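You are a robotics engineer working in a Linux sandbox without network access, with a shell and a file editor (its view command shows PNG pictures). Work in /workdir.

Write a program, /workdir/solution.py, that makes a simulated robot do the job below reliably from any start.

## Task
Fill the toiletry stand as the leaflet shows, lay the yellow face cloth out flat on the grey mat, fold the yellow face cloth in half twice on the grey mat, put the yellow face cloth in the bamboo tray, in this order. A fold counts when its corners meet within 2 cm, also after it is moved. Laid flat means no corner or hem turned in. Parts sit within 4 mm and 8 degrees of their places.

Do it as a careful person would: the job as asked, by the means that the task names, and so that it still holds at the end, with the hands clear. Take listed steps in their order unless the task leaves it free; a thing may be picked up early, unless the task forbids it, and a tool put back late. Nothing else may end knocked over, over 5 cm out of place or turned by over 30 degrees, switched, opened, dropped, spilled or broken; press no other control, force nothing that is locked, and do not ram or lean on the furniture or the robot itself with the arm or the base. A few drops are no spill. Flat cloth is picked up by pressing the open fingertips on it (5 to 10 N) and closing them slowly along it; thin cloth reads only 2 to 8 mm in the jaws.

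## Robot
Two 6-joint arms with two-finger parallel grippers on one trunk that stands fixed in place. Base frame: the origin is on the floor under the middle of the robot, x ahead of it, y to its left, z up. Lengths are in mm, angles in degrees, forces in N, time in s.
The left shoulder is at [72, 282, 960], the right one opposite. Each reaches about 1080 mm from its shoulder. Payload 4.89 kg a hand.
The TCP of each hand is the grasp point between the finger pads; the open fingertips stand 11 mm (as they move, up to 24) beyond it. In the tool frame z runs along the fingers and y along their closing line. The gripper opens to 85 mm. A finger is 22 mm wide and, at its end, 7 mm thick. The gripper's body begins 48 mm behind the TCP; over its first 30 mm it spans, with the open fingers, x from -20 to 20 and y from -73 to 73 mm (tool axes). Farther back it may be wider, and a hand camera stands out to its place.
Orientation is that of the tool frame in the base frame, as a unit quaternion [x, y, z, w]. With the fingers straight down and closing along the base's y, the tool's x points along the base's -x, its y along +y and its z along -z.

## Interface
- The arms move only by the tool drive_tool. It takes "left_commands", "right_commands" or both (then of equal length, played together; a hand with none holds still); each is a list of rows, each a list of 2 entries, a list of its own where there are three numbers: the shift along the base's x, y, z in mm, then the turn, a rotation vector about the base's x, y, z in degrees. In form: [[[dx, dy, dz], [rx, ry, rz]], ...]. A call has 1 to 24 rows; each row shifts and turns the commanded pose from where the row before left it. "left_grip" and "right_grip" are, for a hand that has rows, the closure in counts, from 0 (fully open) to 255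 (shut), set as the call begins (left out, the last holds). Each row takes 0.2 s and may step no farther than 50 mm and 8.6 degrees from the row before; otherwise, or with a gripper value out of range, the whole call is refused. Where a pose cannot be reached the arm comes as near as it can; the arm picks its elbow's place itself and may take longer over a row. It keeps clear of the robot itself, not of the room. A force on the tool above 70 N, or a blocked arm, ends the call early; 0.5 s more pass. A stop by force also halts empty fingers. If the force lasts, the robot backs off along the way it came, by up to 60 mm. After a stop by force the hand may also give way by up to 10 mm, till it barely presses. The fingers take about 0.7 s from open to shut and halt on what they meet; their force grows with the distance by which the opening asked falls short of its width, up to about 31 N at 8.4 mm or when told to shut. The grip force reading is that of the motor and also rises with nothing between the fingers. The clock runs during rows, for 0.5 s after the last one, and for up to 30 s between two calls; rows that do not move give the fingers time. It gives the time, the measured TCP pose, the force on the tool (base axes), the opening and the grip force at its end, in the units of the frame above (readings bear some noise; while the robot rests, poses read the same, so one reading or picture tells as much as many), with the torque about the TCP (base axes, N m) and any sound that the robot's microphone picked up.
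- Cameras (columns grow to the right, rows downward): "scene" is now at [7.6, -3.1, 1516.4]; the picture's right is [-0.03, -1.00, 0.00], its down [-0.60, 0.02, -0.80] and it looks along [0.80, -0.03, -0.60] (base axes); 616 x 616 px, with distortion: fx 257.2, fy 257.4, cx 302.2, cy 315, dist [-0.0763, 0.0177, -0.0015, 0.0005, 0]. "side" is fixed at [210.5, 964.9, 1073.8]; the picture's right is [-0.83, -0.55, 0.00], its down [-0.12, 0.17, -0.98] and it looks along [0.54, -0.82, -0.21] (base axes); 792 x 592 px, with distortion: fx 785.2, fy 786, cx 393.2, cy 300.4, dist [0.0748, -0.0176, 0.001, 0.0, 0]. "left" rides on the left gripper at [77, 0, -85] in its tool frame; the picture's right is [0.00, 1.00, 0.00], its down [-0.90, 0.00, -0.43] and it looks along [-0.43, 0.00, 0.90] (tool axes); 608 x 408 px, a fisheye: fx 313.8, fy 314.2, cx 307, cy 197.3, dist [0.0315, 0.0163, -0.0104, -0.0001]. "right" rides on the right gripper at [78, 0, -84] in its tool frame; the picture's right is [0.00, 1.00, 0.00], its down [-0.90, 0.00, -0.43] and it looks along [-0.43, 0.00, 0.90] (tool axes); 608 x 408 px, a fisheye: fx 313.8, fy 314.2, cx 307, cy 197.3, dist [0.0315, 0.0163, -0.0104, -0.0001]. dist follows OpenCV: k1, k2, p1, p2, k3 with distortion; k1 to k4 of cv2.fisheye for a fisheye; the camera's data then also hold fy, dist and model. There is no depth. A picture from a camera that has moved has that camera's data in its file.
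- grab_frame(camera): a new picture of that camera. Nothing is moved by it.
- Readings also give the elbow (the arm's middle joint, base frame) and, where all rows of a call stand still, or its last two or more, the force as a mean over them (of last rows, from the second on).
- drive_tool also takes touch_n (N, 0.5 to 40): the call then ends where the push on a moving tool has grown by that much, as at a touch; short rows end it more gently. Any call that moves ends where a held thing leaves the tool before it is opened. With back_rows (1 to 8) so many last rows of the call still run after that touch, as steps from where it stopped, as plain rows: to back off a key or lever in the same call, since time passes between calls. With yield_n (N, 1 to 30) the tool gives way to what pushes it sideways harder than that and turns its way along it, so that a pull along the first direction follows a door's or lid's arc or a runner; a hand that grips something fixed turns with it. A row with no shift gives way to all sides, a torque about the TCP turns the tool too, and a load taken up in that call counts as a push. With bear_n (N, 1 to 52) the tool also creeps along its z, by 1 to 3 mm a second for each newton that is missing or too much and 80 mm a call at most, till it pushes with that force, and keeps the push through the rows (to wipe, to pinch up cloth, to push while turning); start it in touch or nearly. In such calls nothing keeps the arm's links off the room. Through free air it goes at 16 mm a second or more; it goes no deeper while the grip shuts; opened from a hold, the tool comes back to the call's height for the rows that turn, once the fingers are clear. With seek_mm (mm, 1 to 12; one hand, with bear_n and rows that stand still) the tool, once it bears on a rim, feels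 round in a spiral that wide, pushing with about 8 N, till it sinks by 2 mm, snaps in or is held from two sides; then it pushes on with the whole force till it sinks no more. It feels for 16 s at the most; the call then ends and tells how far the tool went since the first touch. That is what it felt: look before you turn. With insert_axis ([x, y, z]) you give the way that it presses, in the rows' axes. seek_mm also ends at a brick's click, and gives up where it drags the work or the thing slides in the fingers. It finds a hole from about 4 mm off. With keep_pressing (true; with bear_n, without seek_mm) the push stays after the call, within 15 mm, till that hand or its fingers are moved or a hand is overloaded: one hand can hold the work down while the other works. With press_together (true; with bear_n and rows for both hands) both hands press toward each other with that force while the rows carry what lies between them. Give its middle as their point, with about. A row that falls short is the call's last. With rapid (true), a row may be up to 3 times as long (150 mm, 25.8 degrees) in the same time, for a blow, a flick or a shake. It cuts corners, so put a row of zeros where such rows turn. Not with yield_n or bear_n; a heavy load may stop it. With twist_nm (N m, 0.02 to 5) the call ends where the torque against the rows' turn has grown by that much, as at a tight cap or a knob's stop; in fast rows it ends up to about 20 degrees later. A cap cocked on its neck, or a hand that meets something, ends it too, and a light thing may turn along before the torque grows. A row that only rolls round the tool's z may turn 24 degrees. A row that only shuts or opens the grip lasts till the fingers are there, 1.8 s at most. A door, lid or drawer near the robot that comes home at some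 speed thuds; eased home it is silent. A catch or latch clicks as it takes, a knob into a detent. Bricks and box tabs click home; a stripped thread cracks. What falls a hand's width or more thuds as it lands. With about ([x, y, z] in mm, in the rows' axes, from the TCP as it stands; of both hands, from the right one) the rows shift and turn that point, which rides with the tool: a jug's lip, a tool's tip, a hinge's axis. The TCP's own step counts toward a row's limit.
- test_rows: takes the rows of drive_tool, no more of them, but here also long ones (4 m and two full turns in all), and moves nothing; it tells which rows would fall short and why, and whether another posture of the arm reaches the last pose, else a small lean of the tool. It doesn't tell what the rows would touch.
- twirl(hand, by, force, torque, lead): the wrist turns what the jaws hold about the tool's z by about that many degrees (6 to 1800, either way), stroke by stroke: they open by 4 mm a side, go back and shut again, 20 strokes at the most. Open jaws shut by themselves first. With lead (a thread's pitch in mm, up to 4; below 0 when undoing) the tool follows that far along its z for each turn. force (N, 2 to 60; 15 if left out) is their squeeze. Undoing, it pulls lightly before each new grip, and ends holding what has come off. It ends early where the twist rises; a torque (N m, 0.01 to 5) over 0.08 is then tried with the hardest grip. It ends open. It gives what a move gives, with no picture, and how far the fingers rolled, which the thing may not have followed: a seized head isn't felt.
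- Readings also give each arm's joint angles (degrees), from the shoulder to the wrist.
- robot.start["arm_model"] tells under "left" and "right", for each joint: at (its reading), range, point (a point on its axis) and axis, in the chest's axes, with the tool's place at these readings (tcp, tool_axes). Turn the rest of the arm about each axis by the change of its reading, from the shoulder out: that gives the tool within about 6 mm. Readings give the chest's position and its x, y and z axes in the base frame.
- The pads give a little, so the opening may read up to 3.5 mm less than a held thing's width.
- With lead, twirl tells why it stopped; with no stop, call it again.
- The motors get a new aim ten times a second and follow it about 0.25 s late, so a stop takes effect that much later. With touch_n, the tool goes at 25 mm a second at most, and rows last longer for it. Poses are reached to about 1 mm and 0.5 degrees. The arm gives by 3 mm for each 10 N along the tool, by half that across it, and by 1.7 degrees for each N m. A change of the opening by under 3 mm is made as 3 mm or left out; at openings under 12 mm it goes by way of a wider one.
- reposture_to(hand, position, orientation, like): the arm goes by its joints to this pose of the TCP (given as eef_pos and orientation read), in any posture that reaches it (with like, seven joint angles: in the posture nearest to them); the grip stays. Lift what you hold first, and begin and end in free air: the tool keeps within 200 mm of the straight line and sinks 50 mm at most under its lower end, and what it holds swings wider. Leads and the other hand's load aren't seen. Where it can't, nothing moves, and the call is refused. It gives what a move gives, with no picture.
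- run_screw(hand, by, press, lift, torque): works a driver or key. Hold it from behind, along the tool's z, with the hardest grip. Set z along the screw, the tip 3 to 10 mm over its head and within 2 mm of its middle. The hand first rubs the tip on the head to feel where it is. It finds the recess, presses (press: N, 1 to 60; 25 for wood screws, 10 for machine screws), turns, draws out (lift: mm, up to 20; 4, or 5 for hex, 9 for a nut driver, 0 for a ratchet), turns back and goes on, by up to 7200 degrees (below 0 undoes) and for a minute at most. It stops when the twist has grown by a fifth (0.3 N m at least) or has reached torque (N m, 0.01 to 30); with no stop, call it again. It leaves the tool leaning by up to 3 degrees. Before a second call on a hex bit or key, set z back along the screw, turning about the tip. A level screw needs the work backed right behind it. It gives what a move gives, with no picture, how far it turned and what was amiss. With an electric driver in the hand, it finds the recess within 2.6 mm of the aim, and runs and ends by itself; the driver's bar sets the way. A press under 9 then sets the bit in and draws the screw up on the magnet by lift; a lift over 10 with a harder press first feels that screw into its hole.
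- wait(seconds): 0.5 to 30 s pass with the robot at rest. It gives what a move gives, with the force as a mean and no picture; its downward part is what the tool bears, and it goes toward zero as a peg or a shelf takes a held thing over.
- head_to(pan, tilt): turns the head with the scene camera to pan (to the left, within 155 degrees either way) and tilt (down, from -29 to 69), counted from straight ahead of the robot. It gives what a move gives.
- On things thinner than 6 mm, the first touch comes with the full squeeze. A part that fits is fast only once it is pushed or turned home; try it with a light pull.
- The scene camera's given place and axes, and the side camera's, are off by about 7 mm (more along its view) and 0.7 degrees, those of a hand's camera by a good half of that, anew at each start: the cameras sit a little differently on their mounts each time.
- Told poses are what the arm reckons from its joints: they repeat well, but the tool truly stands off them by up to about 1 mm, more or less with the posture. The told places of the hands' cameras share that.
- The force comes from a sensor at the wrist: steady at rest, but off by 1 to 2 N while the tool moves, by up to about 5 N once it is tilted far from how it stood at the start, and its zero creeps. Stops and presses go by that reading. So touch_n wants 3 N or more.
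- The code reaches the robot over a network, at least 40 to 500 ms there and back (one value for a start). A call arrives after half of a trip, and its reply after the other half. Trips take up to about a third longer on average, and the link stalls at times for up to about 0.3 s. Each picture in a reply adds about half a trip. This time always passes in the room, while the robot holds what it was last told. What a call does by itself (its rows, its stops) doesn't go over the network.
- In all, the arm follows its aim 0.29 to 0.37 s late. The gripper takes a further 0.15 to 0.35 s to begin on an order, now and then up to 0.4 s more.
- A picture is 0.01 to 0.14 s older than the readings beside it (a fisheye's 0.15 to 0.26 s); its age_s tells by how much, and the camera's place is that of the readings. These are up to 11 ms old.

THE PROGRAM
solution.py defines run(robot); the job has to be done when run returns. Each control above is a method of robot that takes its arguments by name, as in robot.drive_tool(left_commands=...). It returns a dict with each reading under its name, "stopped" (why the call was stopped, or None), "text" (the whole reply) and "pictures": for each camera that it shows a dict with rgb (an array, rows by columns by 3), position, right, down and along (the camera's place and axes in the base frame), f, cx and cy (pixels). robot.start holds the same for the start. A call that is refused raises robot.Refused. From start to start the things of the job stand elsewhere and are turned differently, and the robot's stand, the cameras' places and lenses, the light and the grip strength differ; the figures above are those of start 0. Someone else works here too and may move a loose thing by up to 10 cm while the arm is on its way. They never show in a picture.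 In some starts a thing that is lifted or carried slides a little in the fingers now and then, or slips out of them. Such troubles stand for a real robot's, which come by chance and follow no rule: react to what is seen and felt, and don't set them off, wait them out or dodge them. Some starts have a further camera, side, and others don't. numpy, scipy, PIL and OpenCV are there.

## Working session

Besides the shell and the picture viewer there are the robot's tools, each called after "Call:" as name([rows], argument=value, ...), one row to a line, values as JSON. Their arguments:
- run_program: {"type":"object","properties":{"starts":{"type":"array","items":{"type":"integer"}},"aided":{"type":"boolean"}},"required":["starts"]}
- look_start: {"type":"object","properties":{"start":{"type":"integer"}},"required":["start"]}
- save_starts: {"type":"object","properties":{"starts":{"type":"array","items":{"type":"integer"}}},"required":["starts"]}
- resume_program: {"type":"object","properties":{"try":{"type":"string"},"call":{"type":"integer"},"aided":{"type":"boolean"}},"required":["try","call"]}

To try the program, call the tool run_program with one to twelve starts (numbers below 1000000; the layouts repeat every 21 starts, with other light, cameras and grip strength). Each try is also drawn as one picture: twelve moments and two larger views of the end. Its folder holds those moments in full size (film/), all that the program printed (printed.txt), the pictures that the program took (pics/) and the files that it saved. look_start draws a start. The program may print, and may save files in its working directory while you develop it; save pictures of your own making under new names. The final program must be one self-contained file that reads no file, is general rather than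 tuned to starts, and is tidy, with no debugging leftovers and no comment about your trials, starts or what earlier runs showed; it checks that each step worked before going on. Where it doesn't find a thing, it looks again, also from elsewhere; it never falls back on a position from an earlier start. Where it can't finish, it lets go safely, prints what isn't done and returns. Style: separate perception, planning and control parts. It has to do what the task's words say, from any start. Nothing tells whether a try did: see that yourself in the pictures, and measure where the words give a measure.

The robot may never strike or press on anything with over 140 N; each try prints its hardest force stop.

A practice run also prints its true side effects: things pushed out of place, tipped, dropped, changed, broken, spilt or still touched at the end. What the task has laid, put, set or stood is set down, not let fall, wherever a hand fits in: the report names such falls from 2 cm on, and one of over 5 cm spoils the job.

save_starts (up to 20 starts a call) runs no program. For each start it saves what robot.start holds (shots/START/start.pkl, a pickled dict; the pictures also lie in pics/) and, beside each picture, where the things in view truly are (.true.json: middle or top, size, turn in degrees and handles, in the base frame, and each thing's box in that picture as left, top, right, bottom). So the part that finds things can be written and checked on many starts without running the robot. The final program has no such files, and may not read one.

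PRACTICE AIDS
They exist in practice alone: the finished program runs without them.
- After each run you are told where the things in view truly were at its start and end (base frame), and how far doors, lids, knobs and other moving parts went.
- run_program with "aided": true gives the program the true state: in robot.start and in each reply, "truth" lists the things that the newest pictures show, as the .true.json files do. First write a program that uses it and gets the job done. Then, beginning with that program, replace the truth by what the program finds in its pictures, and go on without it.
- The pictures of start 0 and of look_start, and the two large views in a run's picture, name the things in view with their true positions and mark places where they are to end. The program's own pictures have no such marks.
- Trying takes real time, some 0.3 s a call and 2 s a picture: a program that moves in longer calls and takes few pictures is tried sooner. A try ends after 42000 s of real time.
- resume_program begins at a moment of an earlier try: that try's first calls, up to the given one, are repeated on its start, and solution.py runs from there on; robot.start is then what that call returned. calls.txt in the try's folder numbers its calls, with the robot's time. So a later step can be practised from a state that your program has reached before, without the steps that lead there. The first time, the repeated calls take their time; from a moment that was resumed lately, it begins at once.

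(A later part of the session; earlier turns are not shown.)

```bash
sed -n 1,520p /workdir/solution.py
```

```text
"""Fill the toiletry stand, then spread the face cloth, fold it twice and put it in the tray.

Lengths are in mm, angles in degrees and forces in N, all in the robot's base frame.
The parts of this file: geometry, what is known of the things, perception, planning, control, the job.
"""
from dataclasses import dataclass, replace
from functools import cached_property
from itertools import chain, combinations, product

import cv2
import numpy as np
from scipy.ndimage import gaussian_filter1d, map_coordinates, maximum_filter1d, minimum_filter1d
from scipy.optimize import least_squares
from scipy.spatial.transform import Rotation


class Trouble(Exception):
    """The job cannot go on."""


# ======================================================================================================
# Geometry
# ======================================================================================================

HANDS = ("left", "right")
SIDE = {"left": 1, "right": -1}
OTHER = {"left": "right", "right": "left"}
FINGERS_DOWN = Rotation.from_quat([0, 1, 0, 0])
UP = np.array([0.0, 0.0, 1.0])
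SQUARE_NORMALS = np.array([[1, 0], [0, 1], [-1, 0], [0, -1]])
norm = np.linalg.norm


def unit(vector):
    vector = np.asarray(vector, float)
    return vector / np.maximum(norm(vector, axis=-1, keepdims=True), 1e-9)


def heading(angle):
    angle = np.radians(angle)
    return np.stack([np.cos(angle), np.sin(angle)], -1)


def bearing(vector):
    return float(np.degrees(np.arctan2(vector[1], vector[0])))


def wrap(angle, period=360.0):
    return (angle + period / 2) % period - period / 2


def cross(a, b):
    return a[..., 0] * b[..., 1] - a[..., 1] * b[..., 0]


def left_of(vector):
    return np.stack([-vector[..., 1], vector[..., 0]], -1)


def at_height(xy, z):
    """Points of the plan, lifted to a height."""
    xy = np.asarray(xy, float)[..., :2]
    return np.concatenate([xy, np.broadcast_to(z, xy.shape[:-1])[..., None]], -1)


def line_through(points):
    middle = points.mean(0)
    return middle, np.linalg.svd(points - middle, full_matrices=False)[2][0]


def crossing(line, other):
    (point, direction), (other_point, other_direction) = line, other
    return point + direction * cross(other_point - point, other_direction) / cross(direction, other_direction)


def tilting(lean):
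    return Rotation.from_rotvec([lean[1], -lean[0], 0], degrees=True)


class Pose:
    """A hand's TCP. From fingers down and closing along y, it turns by yaw and then leans:
    the lean is a vector in the plan that says where the fingers point and by how many degrees."""

    def __init__(self, pos, yaw=0.0, lean=(0.0, 0.0)):
        self.pos, self.yaw, self.lean = np.array(pos, float), float(yaw), np.array(lean, float)

    @classmethod
    def from_reading(cls, pos, quaternion, yaw_near):
        rotation = Rotation.from_quat(quaternion)
        along = rotation.as_matrix()[:, 2]
        lean = heading(bearing(along)) * np.degrees(np.arccos(np.clip(-along[2], -1, 1)))
        yaw = (tilting(lean).inv() * rotation * FINGERS_DOWN.inv()).as_rotvec(degrees=True)[2]
        return cls(pos, yaw_near + wrap(yaw - yaw_near), lean)

    @cached_property
    def rotation(self):
        return tilting(self.lean) * Rotation.from_euler("z", self.yaw, degrees=True) * FINGERS_DOWN

    @cached_property
    def axes(self):
        return self.rotation.as_matrix()

    def to_base(self, points):
        return self.pos + np.asarray(points, float) @ self.axes.T

    def to_tool(self, points):
        return (np.asarray(points, float) - self.pos) @ self.axes

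    def moved(self, shift):
        return Pose(self.pos + shift, self.yaw, self.lean)

    def up(self, rise):
        return self.moved([0, 0, rise])

    def at(self, pos):
        return Pose(pos, self.yaw, self.lean)

    def turned(self, turn):
        return Pose.from_reading(self.pos, (turn * self.rotation).as_quat(), self.yaw)

    def toward(self, other, share):
        return Pose(self.pos + share * (other.pos - self.pos), self.yaw + share * (other.yaw - self.yaw),
                    self.lean + share * (other.lean - self.lean))


@dataclass(frozen=True)
class Rect:
    """A level rectangle: its middle, the bearing of its length, its length and width, its height."""
    centre: np.ndarray
    yaw: float
    size: np.ndarray
    z: float

    @property
    def axes(self):
        return heading(np.array([self.yaw, self.yaw + 90]))

    def to_base(self, local):
        return self.centre + np.asarray(local, float) @ self.axes

    def to_local(self, points):
        return (np.asarray(points, float)[..., :2] - self.centre) @ self.axes.T

    def outside_by(self, points):
        """How far points lie beyond the nearest side; negative inside."""
        return (np.abs(self.to_local(points)) - self.size / 2).max(-1)

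    @property
    def corners(self):
        return self.to_base(np.array([[1, 1], [-1, 1], [-1, -1], [1, -1]]) * self.size / 2)

    def rim(self, count, share=0.9):
        """Points along the four sides, and the outward normals there."""
        run = np.linspace(-share, share, count)[:, None]
        normals = np.repeat(SQUARE_NORMALS, count, axis=0)
        points = (normals + np.tile(run, (4, 1)) * left_of(normals)) * self.size / 2
        return self.to_base(points), normals @ self.axes


def enclosing_rect(points, z, yaw_near=0.0):
    """The smallest rectangle round the points, with its first axis within 45 degrees of yaw_near."""
    centre, size, yaw = cv2.minAreaRect(np.asarray(points, np.float32))
    if abs(wrap(yaw - yaw_near, 180)) > 45:
        size = size[::-1]
    return Rect(np.array(centre), yaw_near + wrap(yaw - yaw_near, 90), np.array(size), z)


# ------------------------------------------------------------------------------------------------------
# The arms and hands
# ------------------------------------------------------------------------------------------------------

ARM_BASE = {hand: np.array([60.0, 420.0 * SIDE[hand], 960.0]) for hand in HANDS}
TOOL_LENGTH, WRIST_OFFSET, WRIST_LINK, LONGEST_SPAN = 242.0, 134.0, 100.0, 810.0
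FULL_OPENING = 85.0
CAMERA_PLACE = (77.0, 0.0, -85.0)
YAW_RANGE = 155.0


def wrist_span(hand, pose):
    """The distance from shoulder to wrist that a pose needs."""
    along = pose.axes[:, 2]
    wrist = pose.pos - TOOL_LENGTH * along - ARM_BASE[hand]
    offset = np.degrees(np.arcsin(min(1.0, WRIST_OFFSET / norm(wrist[:2]))))
    outward = heading(bearing(wrist) + SIDE[hand] * offset)
    wrist = wrist - WRIST_LINK * unit(np.cross(along, at_height(left_of(outward), 0)))
    return float(np.hypot(wrist[:2] @ outward, wrist[2]))


def outward_from(hand, point):
    return unit(np.asarray(point)[:2] - ARM_BASE[hand][:2])


def yaw_is_possible(hand, point, yaw):
    return abs(yaw - bearing(outward_from(hand, point))) <= YAW_RANGE


def within_reach(hand, pose):
    """The pose, leaning away from the robot by as much more as the arm needs to get there."""
    if wrist_span(hand, pose) <= LONGEST_SPAN:
        return pose
    outward, low, high = outward_from(hand, pose.pos), 0.0, 50.0
    for _ in range(9):
        middle = (low + high) / 2
        if wrist_span(hand, Pose(pose.pos, pose.yaw, pose.lean + middle * outward)) <= LONGEST_SPAN:
            high = middle
        else:
            low = middle
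    return Pose(pose.pos, pose.yaw, pose.lean + high * outward)


def tip_length(opening):
    """How far the fingertips stand beyond the TCP."""
    return float(np.interp(opening, [0, 30, 50, 70, FULL_OPENING], [24, 23.5, 21, 16.5, 11]))


# ======================================================================================================
# What is known of the things
# ======================================================================================================

USUAL_TABLE_HEIGHT = 740.0   # where the survey begins; it measures the true height
MAT_THICKNESS = 3.0
STAND_SIZE, STAND_HEIGHT, HOLE_DEPTH = np.array([318.0, 72.0]), 22.0, 16.0
TRAY_SIZE, TRAY_HEIGHT, TRAY_FLOOR, TRAY_WALL = np.array([195.0, 195.0]), 26.0, 6.0, 7.0
CLOTH_SIDE, CLOTH_THICKNESS = 283.0, 5.0

# Log red/green, log blue/green and log lightness, each counted from the table's.
COLOURS = {"table": (0.0, 0.0, -0.1), "mat": (-0.08, 0.16, -0.6), "walnut": (0.38, -0.33, -1.15),
           "bamboo": (0.16, -0.33, -0.3), "blue": (-0.35, 0.42, -1.0), "orange": (0.45, -0.65, -0.55),
           "purple": (0.24, 0.62, -0.65), "green": (-0.46, -0.40, -0.7), "white": (-0.04, 0.12, -0.15),
           "pink": (0.25, 0.17, -0.2)}
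COLOUR_WEIGHTS = np.array([1, 1, 0.2])
CLOTH_YELLOWNESS = 0.48


@dataclass(frozen=True)
class Part:
    """A round part of the toiletry set."""
    name: str
    colour: str
    profile: tuple     # (height, radius) pairs of the coloured body
    hole: float        # its place along the stand, from the middle toward the mug's end
    seat: float        # how high its foot is above the table when it is in its place
    sinks: float       # how deep it then sits in its hole
    tip_height: float  # how high above its foot the fingertips take it
    cap: tuple = ()    # (height, radius) pairs of a white cap

    @property
    def radius(self):
        return max(radius for _, radius in self.profile)

    @property
    def height(self):
        return max(height for height, _ in self.profile + self.cap)


SEAT = STAND_HEIGHT - HOLE_DEPTH
BOTTLE, CAP = ((0, 14), (3, 15), (59, 15), (63.3, 13.5), (69.7, 9.5)), ((69.7, 9.5), (84.5, 9.4))
MUG = Part("mug", "blue", ((0, 25), (6, 25.3), (75.3, 25.3)), 121.5, SEAT, HOLE_DEPTH, 22)
LOTION = Part("lotion bottle", "orange", BOTTLE, 59.5, SEAT, HOLE_DEPTH, 22, CAP)
SHOWER_GEL = Part("shower gel bottle", "purple", BOTTLE, 5.5, SEAT, HOLE_DEPTH, 22, CAP)
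SHAMPOO = Part("shampoo bottle", "green", BOTTLE, -48.5, SEAT, HOLE_DEPTH, 22, CAP)
DISH = Part("soap dish", "white", ((0, 21), (20, 21.5), (20, 29), (33, 29)), -114.5, SEAT, HOLE_DEPTH, 19)
SOAP = Part("soap", "pink", ((0, 22), (17, 22.5), (21, 19.5)), DISH.hole, SEAT + 25.5, 7.5, 7)
LEAFLET_ORDER = (MUG, LOTION, SHOWER_GEL, SHAMPOO, DISH, SOAP)
STAND_PARTS = LEAFLET_ORDER[:-1]


@dataclass(frozen=True)
class Body:
    """A part somewhere in the room: the middle of its foot, the way its axis points, and how much of
    its height is hidden in a hole."""
    part: Part
    foot: np.ndarray
    axis: np.ndarray
    hidden: float = 0.0

    @property
    def solids(self):
        """Points on the coloured body and, if there is one, on the cap."""
        across = unit(np.cross(self.axis, [0.6, 0.8, 0.1]))
        ring = heading(np.arange(0, 360, 12)) @ [across, np.cross(self.axis, across)]
        return [np.concatenate([self.foot + max(height, self.hidden) * self.axis + radius * ring
                                for height, radius in profile])
                for profile in (self.part.profile, self.part.cap) if profile]

    @property
    def middle(self):
        return self.foot + self.axis * self.part.height / 2

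    @property
    def top(self):
        return max(solid[:, 2].max() for solid in self.solids)

    @property
    def tilt(self):
        return float(np.degrees(np.arccos(np.clip(self.axis[2], -1, 1))))

    def moved(self, shift):
        return replace(self, foot=self.foot + shift)

    def carried(self, old, new):
        """Where it is after the hand that holds it went from one pose to another."""
        return Body(self.part, new.to_base(old.to_tool(self.foot)), new.axes @ old.axes.T @ self.axis)

    def distance_to(self, points):
        along = (points - self.middle) @ self.axis
        across = norm(points - self.middle - along[:, None] * self.axis, axis=1)
        return np.hypot(np.maximum(across - self.part.radius, 0), np.maximum(np.abs(along) - self.part.height / 2, 0))


def standing(part, xy, z):
    return Body(part, at_height(xy, z), UP)


def seated(part, stand):
    """The part in its place in the stand."""
    foot = at_height(stand.to_base([part.hole, 0]), stand.z - STAND_HEIGHT + part.seat)
    return Body(part, foot, UP, max(0.0, STAND_HEIGHT - part.seat))


# ======================================================================================================
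# Perception
# ======================================================================================================

MOUNT_SPREAD = np.array([10, 10, 10, 1, 1, 1, 0.5, 0.5])
OVEREXPOSED = 230


class View:
    """A picture of a hand's fisheye camera, and what it takes to relate its pixels to the room.

    mount corrects the camera's told place and axes: three shifts and three turns in its own axes, then the
    arm's tilt about the base's x and y. white is the table's colour as this camera sees it, and mat is the
    grey mat once that is found."""

    def __init__(self, picture, hand_pose, opening, mount, white, mat):
        self.picture, self.hand_pose, self.opening = picture, hand_pose, opening
        self.white, self.mat = white, mat
        self.rgb = cv2.GaussianBlur(picture["rgb"].astype(np.float32), (0, 0), 0.7)
        self.focal = np.array([picture["f"], picture["fy"]])
        self.centre = np.array([picture["cx"], picture["cy"]])
        self._likenesses = {}
        self.remount(mount)

    def remount(self, mount):
        told = Rotation.from_matrix(np.transpose([self.picture[axis] for axis in ("right", "down", "along")]))
        self.origin = self.picture["position"] + told.apply(mount[:3])
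        turn, tilt = Rotation.from_rotvec([mount[3:6], [*mount[6:], 0]], degrees=True)
        self.axes = (tilt * told * turn).as_matrix()

    def _distortion(self, angle):
        return np.polyval([*self.picture["dist"][3::-1], 1], angle * angle)

    def project(self, points):
        local = (np.asarray(points, float) - self.origin) @ self.axes
        angle = np.minimum(np.arctan2(norm(local[..., :2], axis=-1), local[..., 2]), 1.4)
        return self.centre + self.focal * unit(local[..., :2]) * (angle * self._distortion(angle))[..., None]

    def rays(self, pixels):
        offset = (np.asarray(pixels, float) - self.centre) / self.focal
        angle = radius = norm(offset, axis=-1)
        for _ in range(6):
            angle = radius / self._distortion(angle)
        return at_height(unit(offset) * np.sin(angle)[..., None], np.cos(angle)) @ self.axes.T

    def to_plane(self, pixels, z):
        rays = self.rays(pixels)
        return self.origin[:2] + rays[..., :2] * ((z - self.origin[2]) / np.minimum(rays[..., 2], -0.05))[..., None]

    def sample(self, image, points):
        return pick(image, self.project(points))

    def scale_at(self, point):
        """Pixels to the millimetre at a point."""
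        return self.focal[0] / norm(point - self.origin)

    def shadow_of(self, solids, margin):
        """The pixels that convex solids, each given by its corners, cover."""
        mask = np.zeros(self.rgb.shape[:2], np.uint8)
        for points in solids:
            cv2.fillConvexPoly(mask, cv2.convexHull(np.round(self.project(points)).astype(np.int32)), 1)
        return cv2.dilate(mask, disc(margin)) > 0

    @cached_property
    def clear(self):
        """1 where the picture shows the room, 0 where the hand is in the way."""
        half, tip = self.opening / 2, tip_length(self.opening)
        boxes = [((-12, 12), (half, half + 8), (tip - 40, tip)),
                 ((-13, 13), (half + 3, half + 15), (tip - 58, tip - 24)),
                 ((-18, 18), (min(half, 20) + 10, half * 0.4 + 56), (-80, tip - 53)),
                 ((-20, 20), (0, 40), (-90, -56))]
        solids = [self.hand_pose.to_base(np.array(list(product(*box))) * [1, side, 1])
                  for box in boxes for side in (1, -1)]
        clear = ~self.shadow_of(solids, 5)
        clear[:2] = clear[-2:] = clear[:, :2] = clear[:, -2:] = False
        return clear.astype(np.float32)

    @cached_property
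    def lightness(self):
        return self.rgb.mean(-1)

    @cached_property
    def colour(self):
        """Each pixel's colour, in the terms of COLOURS."""
        tone = np.log((self.rgb + 6) / self.white)
        shade = np.log(self.lightness / np.percentile(self.lightness, 85) + 0.01)
        colour = np.dstack([tone[..., 0] - tone[..., 1], tone[..., 2] - tone[..., 1], shade])
        return (colour * COLOUR_WEIGHTS).astype(np.float32)

    @cached_property
    def beyond_mat(self):
        """How far beyond the mat's edge each pixel looks; negative on the mat."""
        rows, columns = np.indices(self.lightness.shape)
        return self.mat.outside_by(self.to_plane(np.dstack([columns, rows]), self.mat.z))

    def likeness(self, name):
        """From 0 to 1 for each pixel, and over 0.5 where this colour is nearer than any other known one."""
        if name not in self._likenesses:
            likeness = np.ones_like(self.lightness)
            for other, rival in COLOURS.items():
                if other != name:
                    apart = np.subtract(COLOURS[name], rival) * COLOUR_WEIGHTS
                    toward = (apart / (apart @ apart)).astype(np.float32)
                    nearness = self.colour @ toward - np.float32(rival * COLOUR_WEIGHTS @ toward)
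                    if (name, other) == ("white", "mat"):  # off the mat, that grey is white in the shade
                        nearness[self.beyond_mat > 2] = 1
                    likeness = np.minimum(likeness, nearness)
            if name == "orange":  # where its red is overexposed, it fades to the colour of bamboo
                likeness = np.maximum(likeness, self.likeness("bamboo") * (self.rgb[..., 0] > OVEREXPOSED))
            self._likenesses[name] = np.maximum(likeness, 0)
        return self._likenesses[name]

    @cached_property
    def yellowness(self):
        red, green, blue = np.moveaxis(self.rgb, -1, 0)
        return (np.minimum(red, green) - blue) / (np.maximum(red, green) + 10)

    @cached_property
    def unbleached(self):
        """The yellowness, made up where glare bleaches the cloth on the mat."""
        green = self.rgb[..., 1]
        bleached = (green > 0.9 * np.percentile(green, 99.5)) & (self.yellowness > 0.1) & (self.beyond_mat < -6)
        return np.where(bleached, np.maximum(self.yellowness, 1.1 * CLOTH_YELLOWNESS), self.yellowness)

    def clear_of(self, bodies):
        return self.clear * ~self.shadow_of([solid for body in bodies for solid in body.solids], 3)

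    def level_edges(self, image, clear, points, normals, z, reach):
        """edges_between, across edges that lie in a level plane."""
        starts, ends = (self.project(at_height(points + way * reach * normals, z)) for way in (-1, 1))
        return edges_between(image, clear, starts, ends)


class Plan:
    """A square piece of a level plane as a view shows it: an image whose columns run along x, rows along y."""

    def __init__(self, view, centre, half, z, pitch=1.0):
        self.view, self.pitch, self.corner = view, pitch, np.asarray(centre, float)[:2] - half
        run = np.arange(0, 2 * half, pitch)
        self.points = np.dstack(np.meshgrid(run, run)) + self.corner
        self.pixels = view.project(at_height(self.points, z)).astype(np.float32)

    def of(self, image):
        return cv2.remap(np.asarray(image, np.float32), self.pixels, None, cv2.INTER_LINEAR)

    def outlines(self, mask):
        """The outlines of the mask's patches, counter-clockwise, the largest first."""
        found, _ = cv2.findContours(mask.astype(np.uint8), cv2.RETR_EXTERNAL, cv2.CHAIN_APPROX_NONE)
        found = [c if cv2.contourArea(c, True) > 0 else c[::-1] for c in found]
        return [c[:, 0] * self.pitch + self.corner for c in sorted(found, key=cv2.contourArea, reverse=True)]


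def pick(image, pixels):
    return map_coordinates(image, [pixels[..., 1], pixels[..., 0]], order=1, cval=0.0, output=np.float32)


def edges_between(image, clear, starts, ends):
    """The pixel on each line from start to end where the image falls most steeply (an RGB image: where its
    colour changes most), and the size of that step: NaN where the place is hidden."""
    run = np.linspace(0, 1, 33)
    probes = starts[:, None] + run[:, None] * (ends - starts)[:, None]
    layers = np.array([pick(layer, probes) for layer in np.moveaxis(np.atleast_3d(image), -1, 0)])
    slopes = np.gradient(gaussian_filter1d(layers, 1.0, axis=2), axis=2)
    if len(layers) == 1:
        step = np.maximum(-slopes[0], 0)
    else:
        red, green, blue = slopes / (layers.mean(2, keepdims=True) + 6)
        step = norm(np.dstack([red - green, blue - green, (red + green + blue) / 3]) * COLOUR_WEIGHTS, axis=2)
    step *= np.abs(np.arange(len(run)) - step.argmax(1)[:, None]) <= 8
    weight = np.maximum(step - 0.5 * step.max(1, keepdims=True), 0) + 1e-9
    share = weight @ run / weight.sum(1)
    size = np.where(pick(clear, probes).min(1) > 0.5, step.sum(1) * (np.abs(share - 0.5) < 0.43), np.nan)
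    return starts + share[:, None] * (ends - starts), size


def hull_of(points):
    """The corners of the convex hull, and the outward normal of the side that begins at each."""
    corners = points[cv2.convexHull(points.astype(np.float32), returnPoints=False)[:, 0]]
    return corners, -left_of(unit(np.roll(corners, -1, 0) - corners))


def along_hull(points, count):
    """Evenly spaced points on the convex hull, and the outward normals there."""
    corners, normals = hull_of(points)
    sides = np.roll(corners, -1, 0) - corners
    ends = np.cumsum(norm(sides, axis=1))
    run = (np.arange(count) + 0.5) / count * ends[-1]
    side = np.searchsorted(ends, run)
    return corners[side] + sides[side] - unit(sides[side]) * (ends[side] - run)[:, None], normals[side]


def beyond_hull(points, probes):
    """How far the probes lie outside the points' convex hull; negative inside."""
    corners, normals = hull_of(points)
    return (probes @ normals.T - (corners * normals).sum(1)).max(1)


def disc(radius):
    return cv2.getStructuringElement(cv2.MORPH_ELLIPSE, (2 * radius + 1, 2 * radius + 1))
```

```bash
sed -n 521,1020p /workdir/solution.py
```

```text
def opened(mask, radius):
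    return cv2.morphologyEx(mask.astype(np.uint8), cv2.MORPH_OPEN, disc(radius))


def area_of(outline):
    return cv2.contourArea(np.asarray(outline, np.float32))


# ------------------------------------------------------------------------------------------------------
# The mat, which also serves to calibrate the cameras
# ------------------------------------------------------------------------------------------------------

def find_mat(view):
    """The mat as the most rectangular dark grey patch of about its size, or None."""
    z = USUAL_TABLE_HEIGHT + MAT_THICKNESS
    plan = Plan(view, view.to_plane(view.centre, z), 600, z, pitch=3.0)
    lightness = plan.of(view.lightness) / np.percentile(view.lightness, 90)
    clear, yellowness = plan.of(view.clear) > 0.5, plan.of(view.yellowness)
    best, best_fill = None, 0.9
    for level, cast in product(np.arange(0.4, 0.85, 0.05), (0.0, 0.1, 0.2, 0.3)):
        for outline in plan.outlines(opened(clear & (yellowness < cast) & (lightness < level), 2))[:5]:
            rect = enclosing_rect(outline, z)
            if 290 < rect.size.min() and rect.size.max() < 430 and area_of(outline) / rect.size.prod() > best_fill:
                best, best_fill = rect, area_of(outline) / rect.size.prod()
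    return best


def calibrate(views, mat):
    """Fit the mat and the cameras' mounts to the mat's edges, seen from many sides.
    views holds a list of views for each hand. Gives the mat and the mounts."""
    def unpack(values):
        return Rect(values[:2], values[2], values[3:5], values[5]), dict(zip(HANDS, np.split(values[6:], 2)))

    def misfit(values, seen):
        rect, mounts = unpack(values)
        errors = [mount / MOUNT_SPREAD for mount in mounts.values()]
        for hand, view, pixels in seen:
            view.remount(mounts[hand])
            errors.append(rect.outside_by(view.to_plane(pixels, rect.z)) * 300 / (view.origin[2] - rect.z))
        return np.concatenate(errors)

    values = np.concatenate([mat.centre, [mat.yaw], mat.size, [mat.z], np.zeros(2 * len(MOUNT_SPREAD))])
    for reach in (18, 8, 4, 4):
        mat, mounts = unpack(values)
        seen = []
        for hand in HANDS:
            for view in views[hand]:
                view.remount(mounts[hand])
                pixels, fall = view.level_edges(-view.lightness, view.clear, *mat.rim(30), mat.z, reach)
                seen.append((hand, view, pixels[fall > 20]))
        values = least_squares(misfit, values, args=(seen,), loss="cauchy", f_scale=reach / 8, x_scale="jac").x
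    return unpack(values)


def table_colour(views, mat):
    """The table's colour just beside the mat."""
    points, normals = mat.rim(30)
    points = at_height(points + 12 * normals, mat.z - MAT_THICKNESS)
    colours = np.concatenate([
        np.stack([view.sample(view.rgb[..., i], points) for i in range(3)], -1)[view.sample(view.clear, points) > 0.5]
        for view in views]) + 6
    return np.median(colours / colours[:, 1:2], axis=0)


@dataclass(frozen=True)
class Edge:
    """The table's near edge: a point on it, and the direction from there into the table."""
    point: np.ndarray
    inward: np.ndarray

    def overhang(self, points):
        return (self.point - np.asarray(points, float)[..., :2]) @ self.inward


def find_table_edge(views, mat):
    """The line in front of the mat along which the table's colour ends."""
    z, points = mat.z - MAT_THICKNESS, []
    run = np.arange(6.0, 150.0)
    probes = mat.to_base(np.dstack(np.meshgrid(-mat.size[0] / 2 - run, np.linspace(-0.5, 0.5, 25) * mat.size[1])))
    for view in views:
        colours = np.stack([view.sample(layer, at_height(probes, z)) for layer in np.moveaxis(view.colour, -1, 0)], -1)
        change = norm(gaussian_filter1d(colours, 1.0, axis=1) - colours[:, :4].mean(1, keepdims=True), axis=2)
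        ends = np.arange(len(probes)), (change > 0.06).argmax(1)
        visible = np.minimum.accumulate(view.sample(view.clear, at_height(probes, z)), axis=1) > 0.5
        points.extend(probes[ends][visible[ends] & (ends[1] > 0)])
    if len(points) < len(probes):
        raise Trouble("the table's edge is not to be seen")
    local = mat.to_local(points)
    line = least_squares(lambda line: np.polyval(line, local[:, 1]) - local[:, 0], [0, np.median(local[:, 0])],
                         loss="cauchy", f_scale=1.5).x
    return Edge(mat.to_base([line[1], 0]), unit([1, -line[0]]) @ mat.axes)


# ------------------------------------------------------------------------------------------------------
# The parts, the stand and the tray
# ------------------------------------------------------------------------------------------------------

UPRIGHT, UPSIDE_DOWN = 8.0, 160.0   # the most that an upright part seems to lean, and the least for an upturned one
WEAKEST_EDGE, GOOD_FIT = 0.05, 0.6
FAIR_MATCH, GOOD_MATCH, SURE_MATCH = 0.3, 0.5, 0.75


def silhouette_edges(view, clear, body, reach):
    """For each solid of the body: the edges near its silhouette, as edges_between gives them."""
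    silhouettes, edges = [view.project(solid) for solid in body.solids], []
    reach = reach * view.scale_at(body.middle)
    image = view.likeness(SOAP.colour) if body.part is SOAP else view.rgb  # a dark gap rings the soap in its dish
    for i, silhouette in enumerate(silhouettes):
        rim, normals = along_hull(silhouette, 32 if i else 64)
        for in_front in silhouettes[i + 1:]:
            visible = beyond_hull(in_front, rim) > reach / 2
            rim, normals = rim[visible], normals[visible]
        edges.append(edges_between(image, clear, rim - normals * reach, rim + normals * reach))
    return edges


def match(view, clear, body):
    """From 0 to 1: how well the picture agrees with the body, in its outline and in its colour."""
    scale, shares = view.scale_at(body.middle), []
    for solid, (pixels, steps) in zip(body.solids, silhouette_edges(view, clear, body, max(2.2, 4 / scale))):
        agreeing = (np.abs(beyond_hull(view.project(solid), pixels)) < 1.2 + 0.5 * scale) & (steps > WEAKEST_EDGE)
        shares.append(agreeing.sum() / max(np.isfinite(steps).sum(), 0.4 * len(steps), 1))
    coloured = (view.likeness(body.part.colour) > 0.5) & (clear > 0.5)
    inside = view.shadow_of(body.solids[:1], 0) & ~view.shadow_of(body.solids[1:], 0) & (clear > 0.5)
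    around = view.shadow_of(body.solids, int(8 * scale) + 2) & ~view.shadow_of(body.solids, int(1.5 * scale) + 1)
    filled = (coloured & inside).sum() / max(inside.sum(), 1)
    spilt = (coloured & around).sum() / max(around.sum(), 1)
    return float(np.mean(shares) * min(1.0, filled / 0.25) * (1 - spilt))


def fit_body(view, clear, body, shifts, turns=(), reaches=(6, 4, 2.5)):
    """Move a body till its silhouette lies on the picture's edges.
    shifts are vectors and turns are rotation vectors, each as long as that motion is likely to be."""
    shifts, turns = np.reshape(shifts, (-1, 3)), np.reshape(turns, (-1, 3))
    scale, solids = view.scale_at(body.middle), [solid - body.middle for solid in body.solids]

    def motion(values):
        turn = Rotation.from_rotvec(values[len(shifts):] @ turns, degrees=True)
        return body.middle + values[:len(shifts)] @ shifts, turn

    def moved(values):
        place, turn = motion(values)
        return replace(body, foot=place + turn.apply(body.foot - body.middle), axis=turn.apply(body.axis))

    def misfit(values, seen):
        place, turn = motion(values)
        return np.concatenate([beyond_hull(view.project(place + turn.apply(solid)), pixels) / scale
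                               for solid, pixels in zip(solids, seen)] + [0.4 * values])

    values = np.zeros(len(shifts) + len(turns))
    for reach in reaches:
        seen = [pixels[step > WEAKEST_EDGE] for pixels, step in silhouette_edges(view, clear, moved(values), reach)]
        values = least_squares(misfit, values, args=(seen,), loss="cauchy", f_scale=reach / 5, ftol=1e-3).x
    return moved(values)


def spots_of(view, part, area):
    """Pixels in the middle of patches that have the part's colour and about its size, and are not grain in pale wood."""
    z = area.z + part.profile[-1][0] * 0.75
    plan = Plan(view, area.centre, area.size.max() / 2, z, pitch=3.0)
    patch = plan.of(view.likeness(part.colour) * view.clear > 0.5)
    score = cv2.GaussianBlur(patch, (0, 0), part.radius / 6) - cv2.GaussianBlur(patch, (0, 0), part.radius / 1.5)
    on_wood = cv2.GaussianBlur(plan.of(view.likeness("bamboo") > 0.5), (0, 0), 10) > 0.4
    peaks = (score > 0.15) & (score == cv2.dilate(score, disc(6))) & (area.outside_by(plan.points) < 0) & ~on_wood
    return plan.pixels[peaks][np.argsort(-score[peaks])][:6]


def guesses_at(view, part, spot, z):
    """The part on a level surface behind a pixel: upright, on its side along the patch of its colour, or upturned."""
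    body_height = part.profile[-1][0]
    for share in (0.75, 0.55, 0.95):
        yield standing(part, view.to_plane(spot, z + body_height * share), z)
    plan = Plan(view, view.to_plane(spot, z + part.radius), body_height, z + part.radius)
    patch = plan.points[plan.of(view.likeness(part.colour) * view.clear) > 0.5]
    if part.height > 2 * part.radius and len(patch) > 10:
        middle, direction = line_through(patch)
        for axis in at_height([direction, -direction], 0):
            yield Body(part, at_height(middle, z + part.radius) - axis * body_height / 2, axis)
    if part is DISH:
        yield Body(part, at_height(view.to_plane(spot, z + body_height / 2), z + body_height), -UP)


def guesses_on(view, part, spot, stand):
    """The part in a hole of the stand or on top of it, if the pixel shows a place there."""
    for hole in STAND_PARTS if part is not SOAP else [SOAP]:
        body = seated(part, stand).moved(at_height((hole.hole - part.hole) * stand.axes[0], 0))
        if norm(view.project(body.middle) - spot) < 30 * view.scale_at(body.middle):
            yield body
    yield from (body for body in guesses_at(view, part, spot, stand.z) if stand.outside_by(body.middle) < 5)


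def fit_resting(view, clear, body):
    """fit_body, by the motions that leave the body resting on a level surface."""
    return fit_body(view, clear, body, 10 * np.eye(3)[:2], 20 * UP if body.tilt > 45 else ())


def find_part(view, part, area, stand=None):
    """The part within an area, or None, and how well it matches. It may lie or lean, but more likely stands."""
    def rated(body):
        return body, match(view, view.clear, body) - 0.1 * (body.tilt > UPRIGHT)

    found = [(None, 0.0)]
    for spot in spots_of(view, part, area):
        guesses = chain(guesses_at(view, part, spot, area.z), guesses_on(view, part, spot, stand) if stand else ())
        found += [rated(fit_resting(view, view.clear, guess)) for guess in guesses]
        if max(quality for _, quality in found) > SURE_MATCH:
            break
    body, quality = max(found, key=lambda option: option[1])
    if body and quality < SURE_MATCH:
        leaning, better = rated(fit_body(view, view.clear, body, 10 * np.eye(3), 20 * np.eye(3), reaches=(9, 6, 4, 2.5)))
        if better > quality + 0.1 and leaning.axis @ body.axis < np.cos(np.radians(UPRIGHT)):
            body, quality = leaning, better
    return (body if quality > GOOD_MATCH else None), quality


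def find_again(view, body, others=()):
    """The body once more, near where it is thought to rest, or None."""
    clear, away = view.clear_of(others), at_height(unit(body.foot[:2] - view.origin[:2]), 0)
    fits = [fit_resting(view, clear, body.moved(shift * away)) for shift in (0, -5, 5)]
    found = max(fits, key=lambda fit: match(view, clear, fit))
    return found if match(view, clear, found) > GOOD_MATCH else None


def find_in_hand(view, body):
    """The held body, at another place only if it clearly is not where it was thought to be; or None."""
    slides = sorted(np.arange(-6, body.part.height - body.part.tip_height, 6), key=abs)
    fits = [fit_body(view, view.clear, body.moved(-slide * UP), np.diag([0.5, 0.5, 8]), reaches=(4, 2.5))
            for slide in slides]
    matches = [match(view, view.clear, fit) - 0.05 * (norm(fit.foot - body.foot) > 4) for fit in fits]
    found = fits[int(np.argmax(matches))]
    if max(matches) < GOOD_MATCH:
        return None
    return found if norm(found.foot - body.foot) > 4 else body


def find_seated(view, part, stand, others=()):
    """The part if it sits in its place in the stand, else None."""
    clear, place = view.clear_of(others), seated(part, stand)
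    found = fit_body(view, clear, place, 3 * np.eye(3)[:2], reaches=(3.5, 2.5))
    least_match, farthest = (FAIR_MATCH, 4.0) if part is SOAP else (GOOD_MATCH, 2.5)
    return found if match(view, clear, found) > least_match and norm(found.foot - place.foot) < farthest else None


def box_points(rect, height):
    """Points on the top and bottom rims of a box whose top is the rectangle."""
    rim = rect.rim(2, share=1.0)[0]
    return np.concatenate([at_height(rim, rect.z), at_height(rim, rect.z - height)])


def fit_box(view, likeness, clear, rect, height, holes=(), focus=None, reaches=(9, 5, 3)):
    """Move a box on the table till its outline lies on the edges of its colour and its holes, given as
    (place along it, radius), lie on dark discs. What is near the focus counts most.
    Gives the box and the share of the visible edges that agree with it."""
    darkness, arc = -np.log(view.lightness + 6), np.arange(-110, 111, 7.5)
    near_rims = [heading(arc + bearing(view.origin[:2] - rect.to_base([place, 0]))) for place, _ in holes]

    def outline(box):
        return view.to_plane(view.project(box_points(box, height)), box.z)

    def misfit(values, rim, discs):
        box = replace(rect, centre=values[:2], yaw=values[2])
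        errors = [beyond_hull(outline(box), rim) - values[3]]
        errors += [norm(box.to_local(disc) - [place, 0], axis=1) - radius - values[4]
                   for disc, (place, radius) in zip(discs, holes)]
        return np.concatenate(errors)

    def weighted(values, rim, discs):
        points = np.concatenate([rim, *discs])
        weight = 1 if focus is None else 0.3 + np.exp(-(norm(points - focus, axis=1) / 60) ** 2)
        drift = values - [*rect.centre, rect.yaw, 0, 0]
        return np.concatenate([misfit(values, rim, discs) * weight, drift * [0.02, 0.02, 0.05, 1, 1]])

    values, box = np.array([*rect.centre, rect.yaw, 0, 0]), rect
    for reach in reaches:
        edges = [view.level_edges(likeness, clear, *along_hull(outline(box), 120), box.z, reach)]
        edges += [view.level_edges(darkness, clear, box.to_base([place, 0]) + radius * ring, ring, box.z, reach)
                  for (place, radius), ring in zip(holes, near_rims)]
        rim, *discs = [view.to_plane(pixels[fall > 0.15], box.z) for pixels, fall in edges]
        values = least_squares(weighted, values, args=(rim, discs), loss="cauchy", f_scale=reach / 6).x
        box = replace(rect, centre=values[:2], yaw=values[2])
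    visible = sum(np.isfinite(fall).sum() for _, fall in edges)
    return box, float((np.abs(misfit(values, rim, discs)) < 1.5).sum() / max(visible, 50))


def fit_stand(view, stand, filled, bodies, focus=None):
    """The stand near where it is thought to be, and how well it fits. filled are the parts that are in it."""
    holes = [(part.hole, part.profile[0][1] + 1.2) for part in STAND_PARTS if part not in filled]
    clear = view.clear_of(list(bodies) + [seated(part, stand) for part in filled])
    return fit_box(view, view.likeness("walnut"), clear, stand, STAND_HEIGHT, holes, focus)


def boxes_of(view, likeness, area, size, height):
    """Rough places of boxes of this size and colour, with their length along their first axis."""
    plan = Plan(view, area.centre, area.size.max() / 2, area.z + height, pitch=2.0)
    patches = cv2.morphologyEx(opened(plan.of(likeness * view.clear) > 0.5, 1), cv2.MORPH_CLOSE, disc(3))
    for outline in plan.outlines(patches)[:4]:
        rect = enclosing_rect(outline, area.z + height)
        if rect.size[1] > 1.3 * rect.size[0]:
            rect = enclosing_rect(outline, rect.z, 90)
        if np.all(np.abs(rect.size - size - 8) < 28):
            yield replace(rect, size=size)


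def find_stand(view, area, filled):
    """The stand, with its first axis toward the mug's hole, or None."""
    best, best_fit = None, 0.55
    wood = np.max([view.likeness(name) for name in ["walnut"] + [part.colour for part in filled if part.cap]], axis=0)
    for rect in boxes_of(view, wood, area, STAND_SIZE, STAND_HEIGHT):
        for turn in (0, 180):
            stand, _ = fit_stand(view, replace(rect, yaw=rect.yaw + turn), filled, ())
            stand, fit = fit_stand(view, stand, filled, ())
            fit += 0.05 * sum(find_seated(view, part, stand) is not None for part in filled)
            if fit > best_fit:
                best, best_fit = stand, fit
    return best


def find_tray(view, area):
    """The tray's rim, or None."""
    wood = np.max([view.likeness(name) for name in ("bamboo", "walnut", "orange")], axis=0)
    wood *= view.yellowness < CLOTH_YELLOWNESS
    for rect in boxes_of(view, wood, area, TRAY_SIZE, TRAY_HEIGHT):
        tray, fit = fit_box(view, wood, view.clear, rect, TRAY_HEIGHT)
        if fit > 0.4:
            return tray
    return None


# ------------------------------------------------------------------------------------------------------
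# The cloth
# ------------------------------------------------------------------------------------------------------

@dataclass(frozen=True)
class Tip:
    """A pointed place of the cloth's outline: the point, where its two edges would meet, and their directions."""
    index: int
    pos: np.ndarray
    apex: np.ndarray
    edges: np.ndarray

    @property
    def angle(self):
        return (bearing(self.edges[0]) - bearing(self.edges[1])) % 360

    @property
    def inward(self):
        return unit(self.edges.sum(0))

    @property
    def flaw(self):
        """How unlike a true corner of the cloth it is: under 1 for most of those, over 2 for most folds."""
        return abs(self.angle - 90) / 25 + norm(self.apex - self.pos) / 6


class Cloth:
    """The cloth's outline from above, counter-clockwise with a point every millimetre, and which of
    its points are true edges rather than the border of the picture or of the hand."""

    def __init__(self, outline, seen, z):
        self.outline, self.seen, self.z = outline, seen, z
        self.centre = outline.mean(0)

    @property
    def is_whole(self):
        return bool(self.seen.mean() > 0.98)

    def depth_at(self, point):
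        """How far a point lies inside the outline."""
        return cv2.pointPolygonTest(self.outline.astype(np.float32), tuple(map(float, point)), True)

    def stretch(self, first, last):
        """The outline from one index on to another."""
        return self.outline[np.arange(first, first + (last - first) % len(self.outline) + 1) % len(self.outline)]

    def bends(self, legs, bluntest):
        """The indices where the outline turns outward most sharply, measured over legs of a length."""
        before, after = (np.roll(self.outline, shift, 0) - self.outline for shift in (legs, -legs))
        angles = np.degrees(np.arctan2(cross(after, before), (before * after).sum(1))) % 360
        peaks = (angles < bluntest) & (angles == minimum_filter1d(angles, round(1.4 * legs), mode="wrap"))
        return np.flatnonzero(peaks & minimum_filter1d(self.seen, 2 * legs - 3, mode="wrap"))

    @cached_property
    def tips(self):
        tips = []
        for i in self.bends(22, 150):
            lines = [line_through(self.stretch(i - 39, i - 8)), line_through(self.stretch(i + 8, i + 39))]
            edges = np.array([direction * np.sign(direction @ (middle - self.outline[i])) for middle, direction in lines])
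            if 20 < (bearing(edges[0]) - bearing(edges[1])) % 360 < 150:
                apex, near = crossing(*lines), self.stretch(i - 15, i + 15)
                tips.append(Tip(int(i), near[norm(near - apex, axis=1).argmin()], apex, edges))
        return tips

    def bow(self, tip, other):
        """How far the outline strays from the straight line between two tips, on its straighter way round."""
        return min(float(np.abs(cross(self.stretch(a.index, b.index) - a.pos, unit(b.pos - a.pos))).max())
                   for a, b in ((tip, other), (other, tip)))

    @cached_property
    def corners(self):
        """The four-sided figure that fits the outline: far left, near left, near right, far right."""
        rect = enclosing_rect(self.outline, 0.0)
        corners = []
        for signs in ((1, 1), (-1, 1), (-1, -1), (1, -1)):
            local = rect.to_local(self.outline) / rect.size * signs
            halves = [(local[:, axis] > 0) & (np.abs(local[:, 1 - axis] - 0.22) < 0.17) for axis in (0, 1)]
            if min(half.sum() for half in halves) < 10:
                return rect.corners
            corners.append(crossing(*(line_through(self.outline[half]) for half in halves)))
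        return np.array(corners)

    @property
    def corner_points(self):
        """The outline's own corners, in the figure's order: truer than the figure's where the sides bow."""
        diagonals = unit(self.corners - self.centre)
        return self.outline[(self.outline @ diagonals.T).argmax(0)] + CLOTH_THICKNESS / 2 * diagonals

    def corners_from(self, direction):
        """The figure's corners, counter-clockwise from the one that lies farthest in a direction."""
        return np.roll(self.corners, -np.argmax(self.corners @ direction), 0)

    @property
    def sides(self):
        """The lengths of the figure's sides: left, near, right, far."""
        return norm(self.corners - np.roll(self.corners, -1, 0), axis=1)

    @property
    def size(self):
        """The figure's depth (from near to far) and width."""
        return self.sides.reshape(2, 2).mean(0)

    @property
    def bluntness(self):
        """How far the outline stays from the figure's corners, at the worst."""
        return float(norm(self.corners[:, None] - self.outline, axis=2).min(1).max())

    @property
    def waviness(self):
        """How far the outline strays from the figure's sides, at the worst."""
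        return float(np.abs(beyond_hull(self.corners, self.outline)).max())


def find_cloth(view, z):
    """The cloth, taken to lie at a height, or None."""
    plan = Plan(view, view.to_plane(view.centre, z), 480, z)
    clear = plan.of(view.clear) > 0.99
    outlines = plan.outlines(opened(clear & (plan.of(view.unbleached) > CLOTH_YELLOWNESS), 1))
    if not outlines or area_of(outlines[0]) < (CLOTH_SIDE / 4) ** 2:
        return None
    ring = gaussian_filter1d(outlines[0], 1.0, axis=0, mode="wrap")
    ring = np.vstack([ring, ring[:1]])
    run = np.concatenate([[0], np.cumsum(norm(np.diff(ring, axis=0), axis=1))])
    outline = np.stack([np.interp(np.arange(run[-1]), run, ring[:, axis]) for axis in (0, 1)], -1)
    inland = cv2.erode(clear.astype(np.float32), disc(4), borderValue=0)
    return Cloth(outline, pick(inland, outline - plan.corner) > 0.5, z)


def judge_flat(cloth, mat):
    """Whether the cloth lies on the mat with no corner or hem turned in."""
    return bool(cloth.is_whole and np.abs(cloth.sides - CLOTH_SIDE - 2).max() < 9 and cloth.bluntness < 9
                and cloth.waviness < 10 and mat.outside_by(cloth.corners).max() < 0)


def judge_folded(cloth, layers_deep, layers_wide):
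    """Whether the outline is that of the cloth folded so often each way, with its corners together."""
    excess = cloth.size - CLOTH_SIDE / np.array([layers_deep, layers_wide])
    return bool(cloth.is_whole and -18 < excess.min() and excess.max() < 20 and cloth.bluntness < 22
                and cloth.waviness < 18)


def find_top_edge(view, corner, along, inward, z):
    """The line on which the uppermost layer ends near a corner: the innermost straight step from shade to light."""
    depths, slopes, run = np.arange(-15, 40, 0.5), np.arange(-0.24, 0.25, 0.04), np.arange(15.0, 55.0)
    across = depths[:, None, None] + slopes[:, None] * (run - run.mean())
    probes = at_height(corner + across[..., None] * inward + run[:, None] * along, z)
    tone = np.log(view.sample(view.lightness, probes) + 6)
    steps = np.percentile(tone[3:] - tone[:-3], 30, axis=2)
    strongest = steps.max(1)
    peaks = np.flatnonzero((strongest > 0.03) & (strongest == maximum_filter1d(strongest, 7)))
    i = peaks[-1] if len(peaks) else strongest.argmax()
    return corner + depths[i:i + 4].mean() * inward + run.mean() * along, unit(along + slopes[steps[i].argmax()] * inward)


def find_layer_ends(view, corner, inward, z):
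    """Where layers end at a corner of the folded cloth: first the uppermost layer's corner, then all those
    that stand out of the outline. None if the corner is not there."""
    cloth = find_cloth(view, z)
    if cloth is None or abs(cloth.depth_at(corner)) > 25:
        return None
    sides = heading(bearing(inward) + np.array([-45, 45]))
    top = crossing(find_top_edge(view, corner, *sides, z), find_top_edge(view, corner, *sides[::-1], z))
    near = np.flatnonzero(norm(cloth.outline - corner, axis=1) < 50)
    outermost = near[(cloth.outline[near] @ inward).argmin()]
    return np.vstack([top, cloth.outline[outermost], cloth.outline[np.intersect1d(cloth.bends(5, 140), near)]])


def judge_meeting(ends, allowed_gap):
    """Whether the layers' ends at a corner all lie within a gap of each other."""
    return ends is not None and bool(norm(ends[:, None] - ends, axis=2).max() <= allowed_gap)
```

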